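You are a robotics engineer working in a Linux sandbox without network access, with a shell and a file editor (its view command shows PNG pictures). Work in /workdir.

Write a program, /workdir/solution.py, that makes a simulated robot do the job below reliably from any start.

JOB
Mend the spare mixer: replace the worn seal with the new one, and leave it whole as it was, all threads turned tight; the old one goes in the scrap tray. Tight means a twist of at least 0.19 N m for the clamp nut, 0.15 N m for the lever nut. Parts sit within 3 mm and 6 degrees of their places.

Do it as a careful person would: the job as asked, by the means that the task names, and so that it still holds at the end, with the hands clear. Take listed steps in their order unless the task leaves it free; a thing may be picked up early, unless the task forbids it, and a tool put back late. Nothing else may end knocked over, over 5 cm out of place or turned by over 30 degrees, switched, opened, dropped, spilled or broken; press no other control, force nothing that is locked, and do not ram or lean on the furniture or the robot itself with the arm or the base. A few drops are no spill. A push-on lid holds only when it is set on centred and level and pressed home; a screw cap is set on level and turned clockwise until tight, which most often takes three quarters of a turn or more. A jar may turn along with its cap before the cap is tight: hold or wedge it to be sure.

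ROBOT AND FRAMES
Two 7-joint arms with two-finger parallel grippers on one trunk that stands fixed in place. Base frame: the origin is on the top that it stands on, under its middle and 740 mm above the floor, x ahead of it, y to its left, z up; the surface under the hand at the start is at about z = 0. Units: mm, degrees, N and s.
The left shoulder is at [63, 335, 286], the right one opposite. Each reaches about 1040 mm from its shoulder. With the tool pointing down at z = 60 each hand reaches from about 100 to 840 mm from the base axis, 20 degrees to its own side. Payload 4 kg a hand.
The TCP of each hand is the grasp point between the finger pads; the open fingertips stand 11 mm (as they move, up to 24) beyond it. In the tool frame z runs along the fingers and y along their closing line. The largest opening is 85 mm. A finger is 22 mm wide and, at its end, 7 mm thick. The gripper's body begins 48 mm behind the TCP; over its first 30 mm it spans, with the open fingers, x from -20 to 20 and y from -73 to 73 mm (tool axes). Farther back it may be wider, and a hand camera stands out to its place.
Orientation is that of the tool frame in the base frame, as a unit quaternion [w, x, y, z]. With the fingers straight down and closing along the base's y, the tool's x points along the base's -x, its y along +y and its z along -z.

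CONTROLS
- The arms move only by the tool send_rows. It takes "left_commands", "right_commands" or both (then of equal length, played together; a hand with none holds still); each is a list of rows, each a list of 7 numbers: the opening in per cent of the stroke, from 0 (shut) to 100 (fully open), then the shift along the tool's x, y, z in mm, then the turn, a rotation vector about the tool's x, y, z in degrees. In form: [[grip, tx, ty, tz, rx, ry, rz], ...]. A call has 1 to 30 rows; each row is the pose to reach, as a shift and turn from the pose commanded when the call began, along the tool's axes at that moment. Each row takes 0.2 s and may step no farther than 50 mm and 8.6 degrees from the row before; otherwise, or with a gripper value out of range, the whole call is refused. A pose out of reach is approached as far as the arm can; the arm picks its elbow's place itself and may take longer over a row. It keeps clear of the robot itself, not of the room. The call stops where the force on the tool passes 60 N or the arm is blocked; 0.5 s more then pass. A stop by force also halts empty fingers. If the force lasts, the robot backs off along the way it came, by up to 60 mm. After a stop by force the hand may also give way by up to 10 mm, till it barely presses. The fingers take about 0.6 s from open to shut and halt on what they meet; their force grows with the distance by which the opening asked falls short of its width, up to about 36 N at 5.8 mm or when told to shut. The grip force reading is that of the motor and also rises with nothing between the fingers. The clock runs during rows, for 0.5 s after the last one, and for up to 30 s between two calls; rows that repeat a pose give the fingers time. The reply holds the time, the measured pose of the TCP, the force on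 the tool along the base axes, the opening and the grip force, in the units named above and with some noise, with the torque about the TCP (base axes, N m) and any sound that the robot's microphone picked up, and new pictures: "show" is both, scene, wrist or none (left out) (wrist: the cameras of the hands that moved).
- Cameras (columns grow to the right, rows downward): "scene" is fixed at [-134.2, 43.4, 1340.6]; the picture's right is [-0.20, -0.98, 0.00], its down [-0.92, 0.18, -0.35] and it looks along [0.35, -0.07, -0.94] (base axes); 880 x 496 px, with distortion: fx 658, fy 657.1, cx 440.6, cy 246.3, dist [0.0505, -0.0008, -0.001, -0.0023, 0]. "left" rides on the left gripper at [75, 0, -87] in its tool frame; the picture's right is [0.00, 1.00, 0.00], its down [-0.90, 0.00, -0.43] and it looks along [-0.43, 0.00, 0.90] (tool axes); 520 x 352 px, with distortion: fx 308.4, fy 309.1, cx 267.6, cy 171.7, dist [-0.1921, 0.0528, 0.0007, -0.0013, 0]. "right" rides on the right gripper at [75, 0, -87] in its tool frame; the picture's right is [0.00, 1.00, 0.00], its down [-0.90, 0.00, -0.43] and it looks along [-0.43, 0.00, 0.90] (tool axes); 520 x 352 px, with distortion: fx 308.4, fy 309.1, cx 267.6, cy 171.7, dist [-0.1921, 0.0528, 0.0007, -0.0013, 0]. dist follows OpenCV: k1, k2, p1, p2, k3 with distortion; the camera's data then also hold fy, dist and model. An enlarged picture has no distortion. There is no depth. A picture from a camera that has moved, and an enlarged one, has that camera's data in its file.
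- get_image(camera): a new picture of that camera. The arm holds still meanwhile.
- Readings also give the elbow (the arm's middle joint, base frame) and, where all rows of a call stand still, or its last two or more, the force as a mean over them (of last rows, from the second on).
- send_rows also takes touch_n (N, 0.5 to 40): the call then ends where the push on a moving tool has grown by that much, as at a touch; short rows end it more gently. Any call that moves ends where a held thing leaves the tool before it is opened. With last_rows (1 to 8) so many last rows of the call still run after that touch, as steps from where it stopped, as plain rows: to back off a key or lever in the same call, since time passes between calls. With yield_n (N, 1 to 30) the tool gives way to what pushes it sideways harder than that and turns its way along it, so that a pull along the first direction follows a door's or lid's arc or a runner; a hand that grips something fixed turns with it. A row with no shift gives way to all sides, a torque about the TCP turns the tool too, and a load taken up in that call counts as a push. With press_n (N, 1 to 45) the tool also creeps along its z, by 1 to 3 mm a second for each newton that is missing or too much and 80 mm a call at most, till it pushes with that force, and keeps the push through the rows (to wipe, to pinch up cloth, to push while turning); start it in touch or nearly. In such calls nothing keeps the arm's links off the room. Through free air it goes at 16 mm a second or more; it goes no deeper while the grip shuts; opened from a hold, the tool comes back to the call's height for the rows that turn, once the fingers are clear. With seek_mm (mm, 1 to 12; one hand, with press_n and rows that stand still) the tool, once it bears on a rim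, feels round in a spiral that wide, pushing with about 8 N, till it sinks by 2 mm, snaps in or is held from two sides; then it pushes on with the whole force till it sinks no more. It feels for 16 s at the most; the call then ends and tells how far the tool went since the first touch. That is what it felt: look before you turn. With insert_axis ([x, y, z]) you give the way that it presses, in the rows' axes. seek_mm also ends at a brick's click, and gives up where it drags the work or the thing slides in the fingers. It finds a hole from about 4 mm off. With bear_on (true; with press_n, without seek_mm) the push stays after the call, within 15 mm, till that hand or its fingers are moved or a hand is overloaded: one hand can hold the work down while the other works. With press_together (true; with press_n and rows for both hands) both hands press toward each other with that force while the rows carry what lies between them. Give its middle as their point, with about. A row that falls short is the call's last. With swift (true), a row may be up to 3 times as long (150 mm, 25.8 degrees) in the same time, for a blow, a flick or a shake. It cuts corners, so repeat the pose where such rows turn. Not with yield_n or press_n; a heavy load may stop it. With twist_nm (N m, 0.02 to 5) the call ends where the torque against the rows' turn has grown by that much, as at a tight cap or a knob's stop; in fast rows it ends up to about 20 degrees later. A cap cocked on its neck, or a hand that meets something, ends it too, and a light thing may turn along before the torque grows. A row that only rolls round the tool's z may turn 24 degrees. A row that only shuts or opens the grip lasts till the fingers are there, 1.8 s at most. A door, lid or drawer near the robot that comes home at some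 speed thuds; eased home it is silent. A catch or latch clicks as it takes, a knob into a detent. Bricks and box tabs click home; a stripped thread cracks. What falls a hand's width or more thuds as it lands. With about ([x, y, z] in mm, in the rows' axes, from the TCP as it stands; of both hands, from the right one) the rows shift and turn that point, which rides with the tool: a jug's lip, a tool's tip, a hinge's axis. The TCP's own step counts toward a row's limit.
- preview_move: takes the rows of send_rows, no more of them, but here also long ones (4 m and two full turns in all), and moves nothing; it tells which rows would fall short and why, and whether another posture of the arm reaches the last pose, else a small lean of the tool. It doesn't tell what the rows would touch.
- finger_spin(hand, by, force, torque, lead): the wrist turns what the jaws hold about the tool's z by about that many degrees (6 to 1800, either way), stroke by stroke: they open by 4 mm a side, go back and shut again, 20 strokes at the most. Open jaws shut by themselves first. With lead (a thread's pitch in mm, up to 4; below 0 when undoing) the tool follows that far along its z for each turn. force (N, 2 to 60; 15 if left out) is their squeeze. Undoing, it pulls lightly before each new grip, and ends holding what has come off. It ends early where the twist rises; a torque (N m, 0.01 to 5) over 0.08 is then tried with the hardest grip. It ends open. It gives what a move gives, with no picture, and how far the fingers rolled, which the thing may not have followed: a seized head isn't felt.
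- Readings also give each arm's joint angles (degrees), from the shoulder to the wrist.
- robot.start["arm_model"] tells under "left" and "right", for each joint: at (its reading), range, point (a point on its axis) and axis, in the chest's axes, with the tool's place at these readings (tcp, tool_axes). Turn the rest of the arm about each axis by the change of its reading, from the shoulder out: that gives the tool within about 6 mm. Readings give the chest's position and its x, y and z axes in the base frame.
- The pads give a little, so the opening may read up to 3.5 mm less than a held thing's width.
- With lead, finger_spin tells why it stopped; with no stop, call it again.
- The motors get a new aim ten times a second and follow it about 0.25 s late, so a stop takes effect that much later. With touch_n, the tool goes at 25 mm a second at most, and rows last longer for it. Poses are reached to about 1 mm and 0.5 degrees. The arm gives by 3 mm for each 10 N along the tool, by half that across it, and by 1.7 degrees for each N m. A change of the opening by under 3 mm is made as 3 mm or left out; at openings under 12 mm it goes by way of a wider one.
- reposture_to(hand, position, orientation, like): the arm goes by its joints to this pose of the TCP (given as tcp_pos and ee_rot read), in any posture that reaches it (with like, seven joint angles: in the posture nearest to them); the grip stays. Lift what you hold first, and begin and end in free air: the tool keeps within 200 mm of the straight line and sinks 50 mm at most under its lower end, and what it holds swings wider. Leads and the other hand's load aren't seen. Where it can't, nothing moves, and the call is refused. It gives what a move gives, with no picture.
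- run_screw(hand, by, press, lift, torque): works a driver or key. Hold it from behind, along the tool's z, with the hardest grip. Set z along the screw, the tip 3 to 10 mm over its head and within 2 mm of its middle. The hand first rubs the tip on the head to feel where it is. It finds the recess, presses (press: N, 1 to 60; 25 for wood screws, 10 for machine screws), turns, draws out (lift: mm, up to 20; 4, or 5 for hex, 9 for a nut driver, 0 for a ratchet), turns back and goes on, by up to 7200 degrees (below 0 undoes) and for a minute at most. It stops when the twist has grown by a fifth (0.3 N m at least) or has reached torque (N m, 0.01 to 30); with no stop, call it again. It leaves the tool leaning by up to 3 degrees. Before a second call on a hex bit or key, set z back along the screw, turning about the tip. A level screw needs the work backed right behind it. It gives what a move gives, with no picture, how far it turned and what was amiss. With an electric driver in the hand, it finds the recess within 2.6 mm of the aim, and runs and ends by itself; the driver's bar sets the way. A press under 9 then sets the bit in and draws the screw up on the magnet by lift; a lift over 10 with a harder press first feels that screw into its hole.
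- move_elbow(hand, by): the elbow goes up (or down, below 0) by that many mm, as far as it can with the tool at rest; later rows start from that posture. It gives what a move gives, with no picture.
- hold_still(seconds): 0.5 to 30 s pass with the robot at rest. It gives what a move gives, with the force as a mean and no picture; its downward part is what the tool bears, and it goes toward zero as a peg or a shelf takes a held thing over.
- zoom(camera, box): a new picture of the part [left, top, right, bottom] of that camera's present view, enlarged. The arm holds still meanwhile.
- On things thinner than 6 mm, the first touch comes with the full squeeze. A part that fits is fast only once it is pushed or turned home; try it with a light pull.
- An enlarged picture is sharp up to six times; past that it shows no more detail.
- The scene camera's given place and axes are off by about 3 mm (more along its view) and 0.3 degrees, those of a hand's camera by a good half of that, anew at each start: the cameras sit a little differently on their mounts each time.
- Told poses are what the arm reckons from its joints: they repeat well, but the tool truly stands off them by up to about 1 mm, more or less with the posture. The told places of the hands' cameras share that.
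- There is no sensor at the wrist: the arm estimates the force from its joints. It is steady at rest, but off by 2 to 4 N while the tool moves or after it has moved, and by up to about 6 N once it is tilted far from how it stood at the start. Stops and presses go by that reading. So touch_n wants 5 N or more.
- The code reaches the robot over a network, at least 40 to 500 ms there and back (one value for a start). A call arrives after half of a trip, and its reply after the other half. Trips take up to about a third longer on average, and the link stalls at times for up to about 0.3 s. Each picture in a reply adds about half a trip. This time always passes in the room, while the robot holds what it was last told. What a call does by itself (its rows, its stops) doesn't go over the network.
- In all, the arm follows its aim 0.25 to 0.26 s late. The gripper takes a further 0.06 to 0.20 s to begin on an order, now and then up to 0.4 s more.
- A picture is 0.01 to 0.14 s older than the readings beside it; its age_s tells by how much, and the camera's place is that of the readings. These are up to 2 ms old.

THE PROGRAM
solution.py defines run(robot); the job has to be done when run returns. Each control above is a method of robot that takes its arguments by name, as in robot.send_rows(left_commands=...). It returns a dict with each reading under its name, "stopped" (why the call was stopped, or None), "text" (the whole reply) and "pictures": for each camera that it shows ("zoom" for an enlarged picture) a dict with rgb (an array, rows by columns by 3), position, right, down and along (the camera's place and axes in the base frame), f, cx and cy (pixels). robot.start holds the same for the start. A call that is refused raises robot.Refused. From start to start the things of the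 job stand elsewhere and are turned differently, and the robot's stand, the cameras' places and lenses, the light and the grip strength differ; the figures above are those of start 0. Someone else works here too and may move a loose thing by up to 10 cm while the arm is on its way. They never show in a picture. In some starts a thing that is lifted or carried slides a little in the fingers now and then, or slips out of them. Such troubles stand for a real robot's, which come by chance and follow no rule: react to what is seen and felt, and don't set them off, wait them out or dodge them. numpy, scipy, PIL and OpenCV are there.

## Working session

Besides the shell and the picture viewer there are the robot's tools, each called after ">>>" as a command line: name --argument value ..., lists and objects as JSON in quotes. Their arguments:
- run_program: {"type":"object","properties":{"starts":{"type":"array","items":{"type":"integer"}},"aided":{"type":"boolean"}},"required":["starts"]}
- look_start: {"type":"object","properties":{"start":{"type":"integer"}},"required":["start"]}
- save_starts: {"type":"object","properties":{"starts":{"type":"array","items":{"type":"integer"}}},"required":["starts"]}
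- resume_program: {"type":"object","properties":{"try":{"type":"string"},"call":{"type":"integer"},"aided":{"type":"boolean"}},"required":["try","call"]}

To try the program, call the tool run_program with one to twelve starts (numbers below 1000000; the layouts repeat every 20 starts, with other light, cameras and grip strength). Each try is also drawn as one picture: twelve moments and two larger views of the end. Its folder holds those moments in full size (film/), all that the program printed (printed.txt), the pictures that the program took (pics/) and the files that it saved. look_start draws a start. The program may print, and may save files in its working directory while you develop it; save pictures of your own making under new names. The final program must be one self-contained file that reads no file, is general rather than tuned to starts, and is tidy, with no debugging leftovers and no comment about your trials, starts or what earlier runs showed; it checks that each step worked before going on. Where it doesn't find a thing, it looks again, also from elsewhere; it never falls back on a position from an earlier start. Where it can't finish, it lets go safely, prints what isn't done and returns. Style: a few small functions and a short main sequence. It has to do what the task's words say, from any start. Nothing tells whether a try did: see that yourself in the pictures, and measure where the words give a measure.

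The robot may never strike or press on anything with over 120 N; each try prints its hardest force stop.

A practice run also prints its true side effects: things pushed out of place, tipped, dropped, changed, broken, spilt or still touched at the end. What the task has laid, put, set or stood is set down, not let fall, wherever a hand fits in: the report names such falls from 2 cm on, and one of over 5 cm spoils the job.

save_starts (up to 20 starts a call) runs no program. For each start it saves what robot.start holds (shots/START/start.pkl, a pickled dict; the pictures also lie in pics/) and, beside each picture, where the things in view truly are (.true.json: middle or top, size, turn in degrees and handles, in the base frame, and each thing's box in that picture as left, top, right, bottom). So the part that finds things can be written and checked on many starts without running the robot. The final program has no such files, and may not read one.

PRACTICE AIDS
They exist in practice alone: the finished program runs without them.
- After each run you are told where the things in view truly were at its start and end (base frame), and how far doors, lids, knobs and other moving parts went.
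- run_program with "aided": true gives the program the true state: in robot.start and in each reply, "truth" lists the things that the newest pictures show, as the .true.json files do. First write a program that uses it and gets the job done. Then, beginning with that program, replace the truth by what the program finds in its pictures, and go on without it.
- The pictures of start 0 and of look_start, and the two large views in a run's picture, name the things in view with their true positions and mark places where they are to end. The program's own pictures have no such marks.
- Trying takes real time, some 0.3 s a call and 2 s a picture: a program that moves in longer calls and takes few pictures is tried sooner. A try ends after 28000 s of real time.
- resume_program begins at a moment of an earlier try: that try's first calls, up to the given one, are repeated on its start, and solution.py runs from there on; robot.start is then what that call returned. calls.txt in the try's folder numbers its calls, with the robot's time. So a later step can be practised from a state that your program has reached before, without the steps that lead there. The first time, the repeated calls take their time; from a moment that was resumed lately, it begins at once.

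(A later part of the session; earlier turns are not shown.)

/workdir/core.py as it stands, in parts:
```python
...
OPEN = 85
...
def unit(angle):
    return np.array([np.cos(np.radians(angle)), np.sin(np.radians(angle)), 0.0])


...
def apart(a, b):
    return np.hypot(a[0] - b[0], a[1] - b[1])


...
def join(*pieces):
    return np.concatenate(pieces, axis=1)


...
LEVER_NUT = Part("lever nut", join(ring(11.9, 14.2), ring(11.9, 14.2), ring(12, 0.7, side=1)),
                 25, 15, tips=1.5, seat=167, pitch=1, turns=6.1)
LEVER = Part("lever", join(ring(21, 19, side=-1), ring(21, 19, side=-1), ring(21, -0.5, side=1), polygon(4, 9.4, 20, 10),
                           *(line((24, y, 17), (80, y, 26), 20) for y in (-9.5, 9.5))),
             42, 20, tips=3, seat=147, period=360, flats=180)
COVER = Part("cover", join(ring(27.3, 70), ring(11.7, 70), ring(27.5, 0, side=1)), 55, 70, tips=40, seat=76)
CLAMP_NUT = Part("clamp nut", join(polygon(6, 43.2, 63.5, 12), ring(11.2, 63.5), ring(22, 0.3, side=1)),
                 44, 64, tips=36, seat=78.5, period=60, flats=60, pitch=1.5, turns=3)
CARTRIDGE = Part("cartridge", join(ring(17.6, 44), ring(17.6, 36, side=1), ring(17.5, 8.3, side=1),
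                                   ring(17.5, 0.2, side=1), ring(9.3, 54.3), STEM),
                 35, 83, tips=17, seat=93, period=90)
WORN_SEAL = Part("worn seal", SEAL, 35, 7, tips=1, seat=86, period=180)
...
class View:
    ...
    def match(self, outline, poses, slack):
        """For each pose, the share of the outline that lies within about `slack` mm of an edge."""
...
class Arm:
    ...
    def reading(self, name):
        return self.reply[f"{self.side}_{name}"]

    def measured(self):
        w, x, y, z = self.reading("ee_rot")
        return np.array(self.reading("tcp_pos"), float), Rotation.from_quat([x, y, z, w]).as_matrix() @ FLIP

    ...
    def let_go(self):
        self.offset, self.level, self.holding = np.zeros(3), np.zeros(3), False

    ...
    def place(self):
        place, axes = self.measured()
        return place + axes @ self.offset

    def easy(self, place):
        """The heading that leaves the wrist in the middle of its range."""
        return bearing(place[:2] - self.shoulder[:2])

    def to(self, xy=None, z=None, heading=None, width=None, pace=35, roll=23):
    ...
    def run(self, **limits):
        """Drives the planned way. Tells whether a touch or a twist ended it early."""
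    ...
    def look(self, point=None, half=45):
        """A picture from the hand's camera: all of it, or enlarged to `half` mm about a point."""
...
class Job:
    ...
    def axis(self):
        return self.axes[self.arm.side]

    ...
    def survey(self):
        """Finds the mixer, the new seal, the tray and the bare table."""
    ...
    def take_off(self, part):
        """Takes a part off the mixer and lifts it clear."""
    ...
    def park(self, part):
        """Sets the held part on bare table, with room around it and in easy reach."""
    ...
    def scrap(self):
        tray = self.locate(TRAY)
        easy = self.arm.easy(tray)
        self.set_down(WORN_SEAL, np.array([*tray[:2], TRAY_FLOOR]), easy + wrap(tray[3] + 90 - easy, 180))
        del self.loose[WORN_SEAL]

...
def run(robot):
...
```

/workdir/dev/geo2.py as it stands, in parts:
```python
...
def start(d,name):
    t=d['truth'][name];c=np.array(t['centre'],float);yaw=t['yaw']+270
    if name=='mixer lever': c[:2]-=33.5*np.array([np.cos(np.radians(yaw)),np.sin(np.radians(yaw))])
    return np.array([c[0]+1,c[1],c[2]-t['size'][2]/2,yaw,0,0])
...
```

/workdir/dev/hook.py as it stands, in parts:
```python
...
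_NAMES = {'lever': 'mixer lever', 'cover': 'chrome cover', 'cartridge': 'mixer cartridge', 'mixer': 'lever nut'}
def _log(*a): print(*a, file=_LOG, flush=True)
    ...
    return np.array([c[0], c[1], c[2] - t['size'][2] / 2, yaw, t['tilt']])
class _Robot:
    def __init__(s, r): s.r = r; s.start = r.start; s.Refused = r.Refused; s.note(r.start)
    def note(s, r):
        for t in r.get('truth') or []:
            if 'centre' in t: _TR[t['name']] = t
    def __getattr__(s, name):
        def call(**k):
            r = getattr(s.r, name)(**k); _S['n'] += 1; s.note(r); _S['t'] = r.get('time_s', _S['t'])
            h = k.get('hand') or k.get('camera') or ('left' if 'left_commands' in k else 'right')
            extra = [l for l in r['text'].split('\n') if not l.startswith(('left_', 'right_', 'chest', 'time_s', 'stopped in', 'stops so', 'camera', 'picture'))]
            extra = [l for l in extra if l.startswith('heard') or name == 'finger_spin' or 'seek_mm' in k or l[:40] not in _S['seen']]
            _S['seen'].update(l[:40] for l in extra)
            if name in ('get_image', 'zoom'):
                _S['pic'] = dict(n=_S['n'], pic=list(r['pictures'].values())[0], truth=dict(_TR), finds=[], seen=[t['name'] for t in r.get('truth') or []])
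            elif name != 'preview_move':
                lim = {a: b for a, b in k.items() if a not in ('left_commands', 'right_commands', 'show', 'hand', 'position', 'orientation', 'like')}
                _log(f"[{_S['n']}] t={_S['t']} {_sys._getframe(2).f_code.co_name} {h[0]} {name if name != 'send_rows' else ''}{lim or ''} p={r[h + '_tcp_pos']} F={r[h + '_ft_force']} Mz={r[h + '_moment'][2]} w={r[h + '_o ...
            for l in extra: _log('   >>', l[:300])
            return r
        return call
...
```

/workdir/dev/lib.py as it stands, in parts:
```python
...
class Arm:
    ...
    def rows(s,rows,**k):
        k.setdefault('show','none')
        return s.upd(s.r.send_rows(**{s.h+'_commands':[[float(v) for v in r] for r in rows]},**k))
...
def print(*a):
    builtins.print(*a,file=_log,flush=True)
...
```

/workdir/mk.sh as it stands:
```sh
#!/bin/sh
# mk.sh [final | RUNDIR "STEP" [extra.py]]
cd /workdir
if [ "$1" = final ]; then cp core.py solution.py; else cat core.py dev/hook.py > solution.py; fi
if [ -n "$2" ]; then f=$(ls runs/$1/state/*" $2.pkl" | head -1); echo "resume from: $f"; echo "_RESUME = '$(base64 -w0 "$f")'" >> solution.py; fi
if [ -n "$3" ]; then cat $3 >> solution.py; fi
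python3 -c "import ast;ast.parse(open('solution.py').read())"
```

View /tmp/m.png

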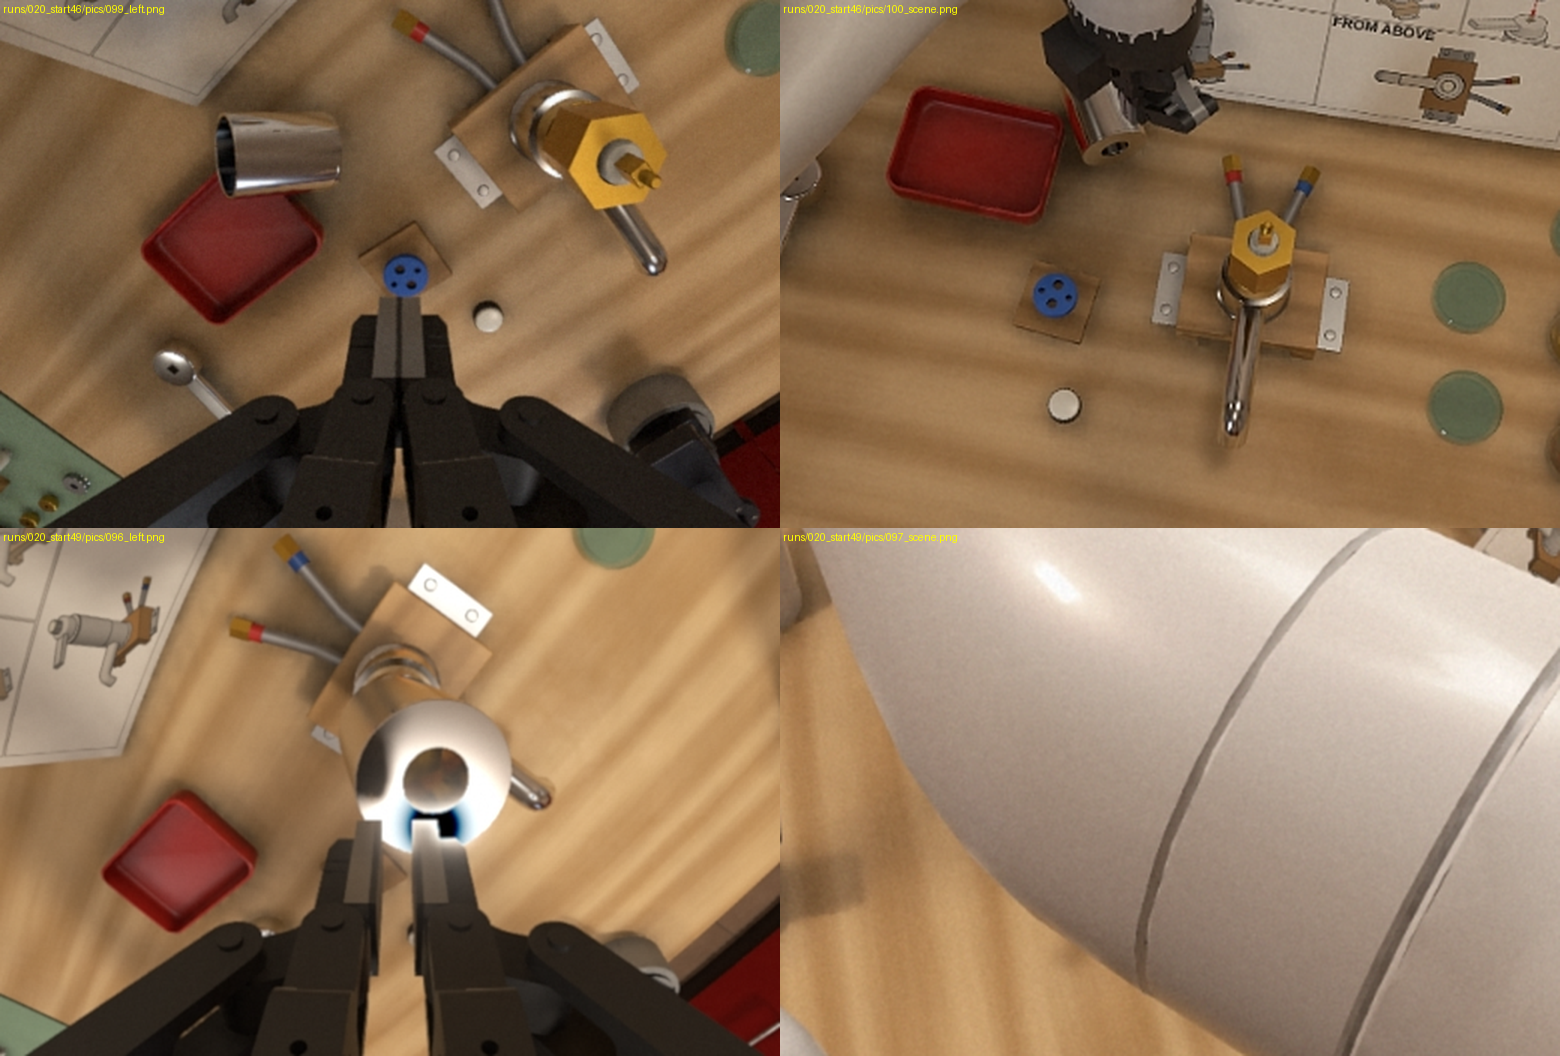

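```bash
cd /workdir && cat > dev/hold.py <<'E'
import sys,glob,re
for f in sorted(sum((glob.glob(f'/workdir/runs/{r}*/log.txt') for r in sys.argv[1:]),[])):
    last={};out=[];step=''
    for l in open(f):
        if l.startswith('=='): step=l[3:].split(' t=')[0]
        m=re.match(r'  FIND (\d+) measure_hold ([a-z ]+) \[([^\]]*)\] \[([^\]]*)\] (err=\[([^\]]*)\] (\S+) tilt=(\S+))?',l)
        if m: last[m[1]]=(step,m[2],m[3].split(',')[0],m[4].split(),(m[6] or '').split(),m[7],m[8])
    print(f.split('/')[-2])
    for n,(st,p,s,q,e,ey,t) in last.items(): print(f"  {st[:18]:18} {s:5}",' '.join(f'{float(x):6.1f}' for x in q),' |',' '.join(f'{float(x):4.1f}' for x in e),ey,t)
E
python3 dev/hold.py 020_start4[457] 020_start5[123] | cut -c1-100; grep -c seek_mm runs/020*/log.txt; grep -h -A2 "seek_mm" runs/020*/log.txt | grep -E "seek|went" | cut -c1-140; grep -h -E "rolled|stopped: the|strokes" runs/020*/log.txt | tr '\n' ' ' | sed 's/ \+/ /g'
```

```text
020_start44
  park lever nut     0.73     1.6    1.5  -25.3    3.8    0.5    0.0  |  0.2  1.9 -0.6 0.0 1.0
  park lever         0.72    -0.3    1.0  -23.4  179.5    0.2   -3.6  |  0.5  1.3  2.5 0.0 3.0
  park cover         0.65     0.4    1.4  -60.5 -116.1   -0.1    0.0  | -0.4  1.2  0.4 0.0 0.0
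  park clamp nut     0.49    -0.1    0.6  -58.1   -0.5   -1.1    0.0  | -0.8  0.7  1.1 0.0 1.0
  park cartridge     0.63    -0.9    1.4  -40.7 -114.5    0.0    0.0  | -1.5  0.8 -0.3 -0.9 0.0
  scrap              0.76    -2.6    0.6  -24.4 -113.1    3.9    0.0  |  1.2  3.2 -1.2 -0.9 3.0
  put_on new seal    0.81     0.6    1.6  -24.0   16.4    4.7    0.0  | -0.8  2.2 -0.5 -0.2 4.0
  put_on cartridge   0.57    -1.6    1.4  -40.0 -117.7   -0.0    0.0  | -1.0  3.1 -0.1 6.2 0.0
  put_on clamp nut   0.64     0.9    1.3  -58.4   -0.3    0.3    0.0  | -1.1  0.8  0.5 -1.0 0.0
  put_on cover       0.7     -0.4    0.8  -60.2  -75.0   -0.1    0.0  | -0.4  2.2  0.5 0.0 0.0
  put_on lever       0.67    -0.5    1.1  -25.7  180.0   -0.3    0.0  | -1.4  0.7 -0.5 -0.4 0.0
  put_on lever nut   0.75     2.1    0.3  -25.9   45.2   -0.2    0.0  |  0.1  1.0 -0.4 0.0 0.0
020_start45
  park lever nut     0.68     2.0   -0.4  -26.2   -5.5    1.1    0.0  | -0.5 -0.1 -1.4 0.0 0.0
  park lever         0.71    -0.6   -1.0  -23.5 -180.8   -0.1   -3.7  |  0.3 -1.3  2.9 -0.5 3.0
  park cover         0.8     -1.7   -0.7  -60.8 -125.8    0.1    0.0  | -1.4 -0.2 -0.4 0.0 0.0
  park clamp nut     0.68    -1.2   -1.9  -58.6  -59.5   -0.7    0.0  | -1.5 -1.8 -1.0 0.5 0.0
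  park cartridge     0.65    -1.0   -0.4  -40.2 -121.2    0.2    0.0  | -1.0 -0.8 -0.4 1.0 0.0
  scrap              0.83    -1.8   -0.3  -24.7 -125.2    1.0    0.0  | -1.6 -0.5 -0.7 -0.7 1.0
  put_on new seal    0.71    -1.6    0.7  -24.6   90.2    2.3    0.0  | -0.6  1.2 -0.5 0.3 4.0
  put_on cartridge   0.62    -1.0    0.9  -40.1 -102.8    0.1    0.0  | -0.9  0.3 -0.6 1.9 0.0
  put_on clamp nut   0.68    -0.6   -0.7  -58.1  -61.2    0.4    0.0  | -2.0 -1.0  0.3 -1.7 1.0
  put_on cover       0.76    -0.2    0.9  -59.8  -75.0    0.6    0.0  |  0.1  0.1  0.3 0.0 0.0
  put_on lever       0.69     0.3   -0.9  -24.9 -179.7   -0.5    0.0  | -1.7 -1.4 -0.5 -0.8 1.0
  put_on lever nut   0.71    -1.4   -0.9  -25.4   45.1   -0.5    0.0  |  0.0 -1.1 -0.7 0.0 0.0
020_start47
  park lever nut     0.7      0.6   -0.5  -25.1   -5.9    0.6    0.0  |  0.5 -0.2  0.3 0.0 1.0
  park lever         0.67    -1.1   -1.1  -23.6 -181.7    0.1   -4.0  |  0.6 -0.6  2.7 -0.5 3.0
  park cover         0.75    -2.9   -0.7  -60.0 -126.1    0.1    0.0  | -1.4 -0.1 -0.1 0.0 0.0
  park clamp nut     0.55    -0.7   -0.7  -58.5  -60.9    0.6    0.0  | -0.1 -0.6  0.8 -0.7 1.0
  park cartridge     0.56    -2.0   -0.5  -40.1 -124.5    0.1    0.0  | -1.2 -0.2  0.0 -0.1 0.0
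  scrap              0.82    -2.3   -0.6  -24.0 -124.8    0.5    0.0  | -1.5 -0.5 -0.3 -0.5 0.0
  put_on new seal    0.79    -0.4   -0.3  -24.5   59.2    0.7    0.0  | -0.1  0.4 -0.2 -0.4 1.0
  put_on cartridge   0.61    -0.0    0.0  -40.7 -119.0   -0.0    0.0  | -0.6  1.1 -0.5 1.7 0.0
  put_on clamp nut   0.58    -1.2   -1.4  -59.0  -60.5   -0.8    0.0  | -0.5 -2.4  0.2 -0.5 0.0
  put_on cover       0.76    -0.5   -0.2  -60.0  -90.1    0.3    0.0  | -0.6  0.8 -0.3 0.0 0.0
  put_on lever       0.59    -1.8   -1.1  -26.0  180.7   -0.4    0.0  | -2.0 -0.9 -0.1 -0.0 1.0
  put_on lever nut   0.77    -1.8    0.2  -26.2   45.0    0.4    0.0  | -0.3 -1.2 -0.1 0.0 0.0
020_start51
  park lever nut     0.77    -0.8    0.0  -25.6    4.1    0.9    0.0  | -1.0 -0.5  0.4 0.0 1.0
  park lever         0.73     0.1   -0.4  -23.2  179.7   -0.2   -4.0  |  0.1 -0.3  3.5 -0.1 3.0
  park cover         0.71    -3.0   -1.0  -60.4 -115.8   -0.4    0.0  | -2.2 -1.2 -0.1 0.0 0.0
  park clamp nut     0.5     -5.1   -2.0  -57.5    0.7   -1.1    0.0  | -3.7 -1.2  0.0 1.5 1.0
  park cartridge     0.55    -3.3   -0.7  -40.6 -113.1   -0.2    0.0  | -2.5 -0.3 -0.3 2.2 0.0
  scrap              0.83    -2.9    0.2  -24.0 -115.4   -0.2    0.0  | -2.9 -0.3 -0.2 -0.3 0.0
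  put_on new seal    0.75    -0.2   -1.0  -24.0   59.7    1.0    0.0  | -1.5  0.7 -0.2 -1.0 1.0
  put_on cartridge   0.59    -0.0   -0.1  -40.5 -126.8   -0.1    0.0  | -1.7  0.7 -0.3 -0.1 0.0
  put_on clamp nut   0.67    -0.3   -0.9  -58.5    0.6   -0.7    0.0  | -2.1 -2.0 -0.4 1.9 0.0
  put_on cover       0.71    -0.5   -0.6  -60.0 -105.0    0.2    0.0  | -1.5  0.9 -0.2 0.0 0.0
  put_on lever       0.6      0.0    0.0  -25.9 -180.8   -0.1    0.0  | -2.9 -0.3 -0.2 -0.4 0.0
  put_on lever nut   0.72     0.2    0.5  -25.6   44.8    0.5    0.0  | -1.1 -0.2  0.1 0.0 0.0
020_start52
  park lever nut     0.78     0.2    0.8  -25.5   -5.6    0.9    0.0  |  1.1  0.6  0.1 0.0 0.0
  park lever         0.64    -1.1    0.7  -23.3  179.6   -0.2   -3.1  |  0.2  0.5  2.4 0.1 3.0
  park cover         0.77    -0.5    0.6  -60.7 -125.5    0.1    0.0  | -0.1  0.5 -0.1 0.0 0.0
  park clamp nut     0.75     3.0    0.6  -60.0  -60.0   -0.0    2.7  | -2.3  0.9  0.1 0.3 4.0
  park cartridge     0.62    -0.9    1.1  -40.9 -119.2    0.3    0.0  | -0.7  1.4 -0.2 3.4 0.0
  scrap              0.83    -1.3    0.5  -23.6 -123.0    1.3    0.0  | -0.9  0.7 -0.7 0.2 0.0
  put_on new seal    0.77    -0.6    0.8  -24.5   44.4    4.8    0.0  | -0.1  2.1 -1.4 0.2 4.0
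  put_on cartridge   0.62    -0.5    0.4  -40.6  -89.3    0.1    0.0  |  0.4  1.7 -0.3 -0.5 0.0
  put_on clamp nut   0.65     0.6   -0.5  -57.6  -60.6   -0.5    0.0  | -0.4 -0.6  0.0 -0.7 0.0
  put_on cover       0.74    -1.1    0.6  -60.6  -90.0   -0.1    0.0  | -0.3  1.6 -0.1 0.0 0.0
  put_on lever       0.66    -0.6    0.7  -25.6  180.1   -0.1    0.0  | -0.8  1.3  0.3 -0.2 0.0
  put_on lever nut   0.78     2.2    0.0  -25.7   44.9    0.3    0.0  |  1.0  1.5  0.4 0.0 0.0
020_start53
  park lever nut     0.74     1.3   -1.6  -25.4    0.9   -0.7    0.0  |  0.1 -1.1 -0.2 0.0 1.0
  park lever         0.68     0.6   -1.5  -23.4 -182.0   -0.3   -6.4  |  0.7 -1.4  2.9 0.0 4.0
  park cover         0.6     -2.1   -1.6  -60.6 -118.7    0.4    0.0  | -0.5 -0.8  1.3 0.0 0.0
  park clamp nut     0.47    -0.2   -2.0  -57.8   -0.2   -0.2    0.0  | -0.4 -1.4  1.8 0.3 0.0
  park cartridge     0.53    -3.4   -1.1  -40.1 -113.8    0.3    0.0  | -1.7 -1.2 -0.3 2.7 0.0
  scrap              0.79    -2.6   -1.3  -24.9 -117.0    0.7    0.0  | -1.3 -1.2 -0.1 0.4 0.0
  put_on new seal    0.82    -0.1   -0.2  -24.5 -120.4   -0.7    0.0  |  0.7  0.2  0.3 -0.2 1.0
  put_on cartridge   0.56    -0.8    0.1  -40.5 -106.6   -0.1    0.0  | -0.3  0.6 -0.6 -1.9 0.0
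  put_on clamp nut   0.68    -2.2   -2.1  -58.1    0.6   -0.6    0.0  | -1.0 -3.0 -0.3 0.7 0.0
runs/020_start44/log.txt:1
runs/020_start45/log.txt:3
runs/020_start46/log.txt:0
runs/020_start47/log.txt:2
runs/020_start49/log.txt:0
runs/020_start51/log.txt:2
runs/020_start52/log.txt:1
runs/020_start53/log.txt:1
[172] t=369.7 put_on l {'press_n': 10, 'seek_mm': 5} p=[277.3, -118.7, 133.1] F=[0.3, 0.9, 1.5] Mz=-0.07 w=34.9 gf=34.0 j=[46, 39, -29, 90, 
   >> the left tool went since the first touch: [-2.0, 1.4, -5.6]
[154] t=394.2 put_on l {'press_n': 10, 'seek_mm': 5} p=[378.4, -119.4, 109.5] F=[-0.5, -0.1, 0.4] Mz=0.05 w=33.7 gf=33.5 j=[49, 44, -6, 78, 
   >> the left tool went since the first touch: [-1.1, 3.6, -13.1]
[173] t=432.5 put_on l {'press_n': 10, 'seek_mm': 5} p=[378.2, -119.4, 132.6] F=[-0.6, 0.3, 0.7] Mz=-0.07 w=35.5 gf=33.7 j=[63, 41, 15, 79, 
   >> the left tool went since the first touch: [-0.5, 3.3, -6.1]
[235] t=589.8 put_on l {'press_n': 10, 'seek_mm': 5} p=[377.6, -120.1, 136.7] F=[-0.9, 1.5, 2.5] Mz=-0.03 w=54.7 gf=33.3 j=[47, 41, -13, 80,
   >> the left tool went since the first touch: [-0.8, 1.4, -30.3]
[157] t=337.0 put_on l {'press_n': 10, 'seek_mm': 5} p=[379.5, -118.7, 110.4] F=[-2.1, -1.0, 2.4] Mz=0.18 w=32.9 gf=37.4 j=[41, 45, -23, 79,
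   >> the left tool went since the first touch: [0.4, 2.6, -12.9]
[176] t=370.8 put_on l {'press_n': 10, 'seek_mm': 5} p=[377.5, -118.9, 134.0] F=[-0.4, -0.4, 2.7] Mz=-0.01 w=34.7 gf=38.0 j=[42, 42, -23, 80
   >> the left tool went since the first touch: [-1.5, 0.8, 0.4]
[157] t=386.4 put_on l {'press_n': 10, 'seek_mm': 5} p=[278.7, -117.7, 110.4] F=[-0.5, 1.0, 2.4] Mz=-0.01 w=33.2 gf=36.4 j=[46, 40, -27, 92,
   >> the left tool went since the first touch: [-1.0, 2.7, -12.5]
[236] t=569.1 put_on l {'press_n': 10, 'seek_mm': 5} p=[278.4, -118.9, 137.1] F=[0.1, 1.7, 1.2] Mz=0.09 w=54.8 gf=35.7 j=[61, 34, -3, 91, 2,
   >> the left tool went since the first touch: [-0.4, 1.0, -18.9]
[154] t=331.3 put_on l {'press_n': 10, 'seek_mm': 5} p=[379.2, -118.3, 110.2] F=[-1.5, 1.0, 0.5] Mz=0.06 w=34.9 gf=36.7 j=[35, 46, -30, 80, 
   >> the left tool went since the first touch: [-1.4, 0.4, -10.9]
[202] t=477.2 put_on l {'press_n': 10, 'seek_mm': 5} p=[279.0, -70.2, 140.8] F=[0.2, 0.8, 0.8] Mz=0.13 w=43.2 gf=35.6 j=[72, 30, 15, 99, -9,
   >> the left tool went since the first touch: [-1.9, -1.8, -3.4]
 >> fingers rolled: 0.0 >> strokes: 2 >> stopped: the twist at the wrist rose to the torque asked for >> fingers rolled: 2.0 >> strokes: 2 >> stopped: the twist at the wrist rose to the torque asked for >> fingers rolled: 0.0 >> strokes: 2 >> stopped: the twist at the wrist rose to the torque asked for >> fingers rolled: 8.0 >> strokes: 2 >> stopped: the twist at the wrist rose to the torque asked for >> fingers rolled: 0.0 >> strokes: 2 >> stopped: the twist at the wrist rose to the torque asked for >> fingers rolled: 10.0 >> strokes: 2 >> stopped: the twist at the wrist rose to the torque asked for >> fingers rolled: 0.0 >> strokes: 2 >> stopped: the twist at the wrist rose to the torque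 asked for >> fingers rolled: 8.0 >> strokes: 2 >> stopped: the twist at the wrist rose to the torque asked for >> fingers rolled: 1.0 >> strokes: 2 >> stopped: the twist at the wrist rose to the torque asked for >> fingers rolled: 2.0 >> strokes: 2 >> stopped: the twist at the wrist rose to the torque asked for >> fingers rolled: 0.0 >> strokes: 2 >> stopped: the twist at the wrist rose to the torque asked for 
```

```bash
cd /workdir
cp core.py dev/core_020.py
python3 - <<'E'
h=open('/workdir/dev/hook.py').read()
h=h.replace('''            r = getattr(s.r, name)(**k); _S['n'] += 1;''','''            fake = _inject(name, k)
            r = getattr(s.r, name)(**k)
            if fake: r = dict(r, stopped='INJECTED: the held thing left the tool')
            _S['n'] += 1;''')
h=h.replace('''class _Robot:''','''def _inject(name, k):
    """_S['drop'] = number of held, free rows still to go before the fingers let go"""
    job = _S['job']
    if name != 'send_rows' or _S.get('drop') is None or not job.arm.holding or len(k) > 2: return False
    if _sys._getframe(3).f_code.co_name in ('close_on', 'unscrew', 'screw_on', 'release'): return False
    key = f'{job.arm.side}_commands'; rows = k[key]
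    if _S['drop'] >= len(rows): _S['drop'] -= len(rows); return False
    i = _S.pop('drop'); w = (job.arm.reading('opening') + 5) / 0.85
    k[key] = rows[:i] + [[w] + row[1:] for row in rows[i:i + 2]]
    return True
class _Robot:''')
open('/workdir/dev/hook.py','w').write(h)
E
cat > dev/x_drop.py <<'E'

def _run(robot):
    rng = np.random.default_rng(int(robot.start['pictures']['left']['rgb'].sum()))
    job = Job(robot); job.survey(); arm = job.arm
    last = rng.choice([1, 2, 3, 3, 4, 4, 5, 5])
    for i, part in enumerate((LEVER_NUT, LEVER, COVER, CLAMP_NUT, CARTRIDGE, WORN_SEAL)):
        job.take_off(part)
        if i == last:
            arm.to(job.axis + rng.normal(0, 1.5, 2)).run(); _S['drop'] = 0; arm.to(z=arm.place[2] + 2)
        else:
            _S['drop'] = int(rng.integers(1, 9))
        try:
            arm.run()
            job.park(part) if i < 5 else job.scrap()
        except Slipped:
            p0 = arm.place; arm.let_go(); arm.path = arm.path[:1]; job.loose.pop(part, None)
            arm.to(z=300, width=OPEN).run(); robot.hold_still(seconds=2)
            def shot(tag, *a):
                arm.look(*a); rec = _S['pic']; rec.update(tag=tag, part=part.name, mount=arm.measured()[1] @ arm.mount, axis=job.axis, hand=arm.measured())
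                _pk.dump(rec, open(f"rec/d{rec['n']:03d}.pkl", 'wb'))
            shot('wide'); name = _NAMES.get(part.name, part.name)
            if name not in _S['pic']['seen']: robot.get_image(camera='scene')
            t = _TR[name]; c = np.array(t['centre'])
            _log('DROP', part.name, 'from', p0, 'to', c, 'moved', round(apart(c, p0)), 'offaxis', round(apart(c, job.axis)), 'tilt', t['tilt'], 'yaw', t['yaw'], t['foot_top_z'], 'seen', name in _S['pic']['seen'])
            if 280 < apart(c, arm.shoulder) < 660 and c[2] > 0 and c[0] < job.axis[0] + 170:
                h = arm.easy(c)
                arm.to(c, 300, h).run(); shot('wide')
                arm.to(c, max(215, c[2] + 90), h).run(); shot('wide'); shot('zoom', c, 55)
                arm.to(z=300).run()
            if apart(c, job.axis) < 45 and c[2] > 70: break
            job.clutter += [c[:2] + 25 * unit(a)[:2] for a in range(0, 360, 60)]
        if i == last: break
E
cat core.py dev/hook.py dev/x_drop.py > solution.py
```

```text
(no output)
```

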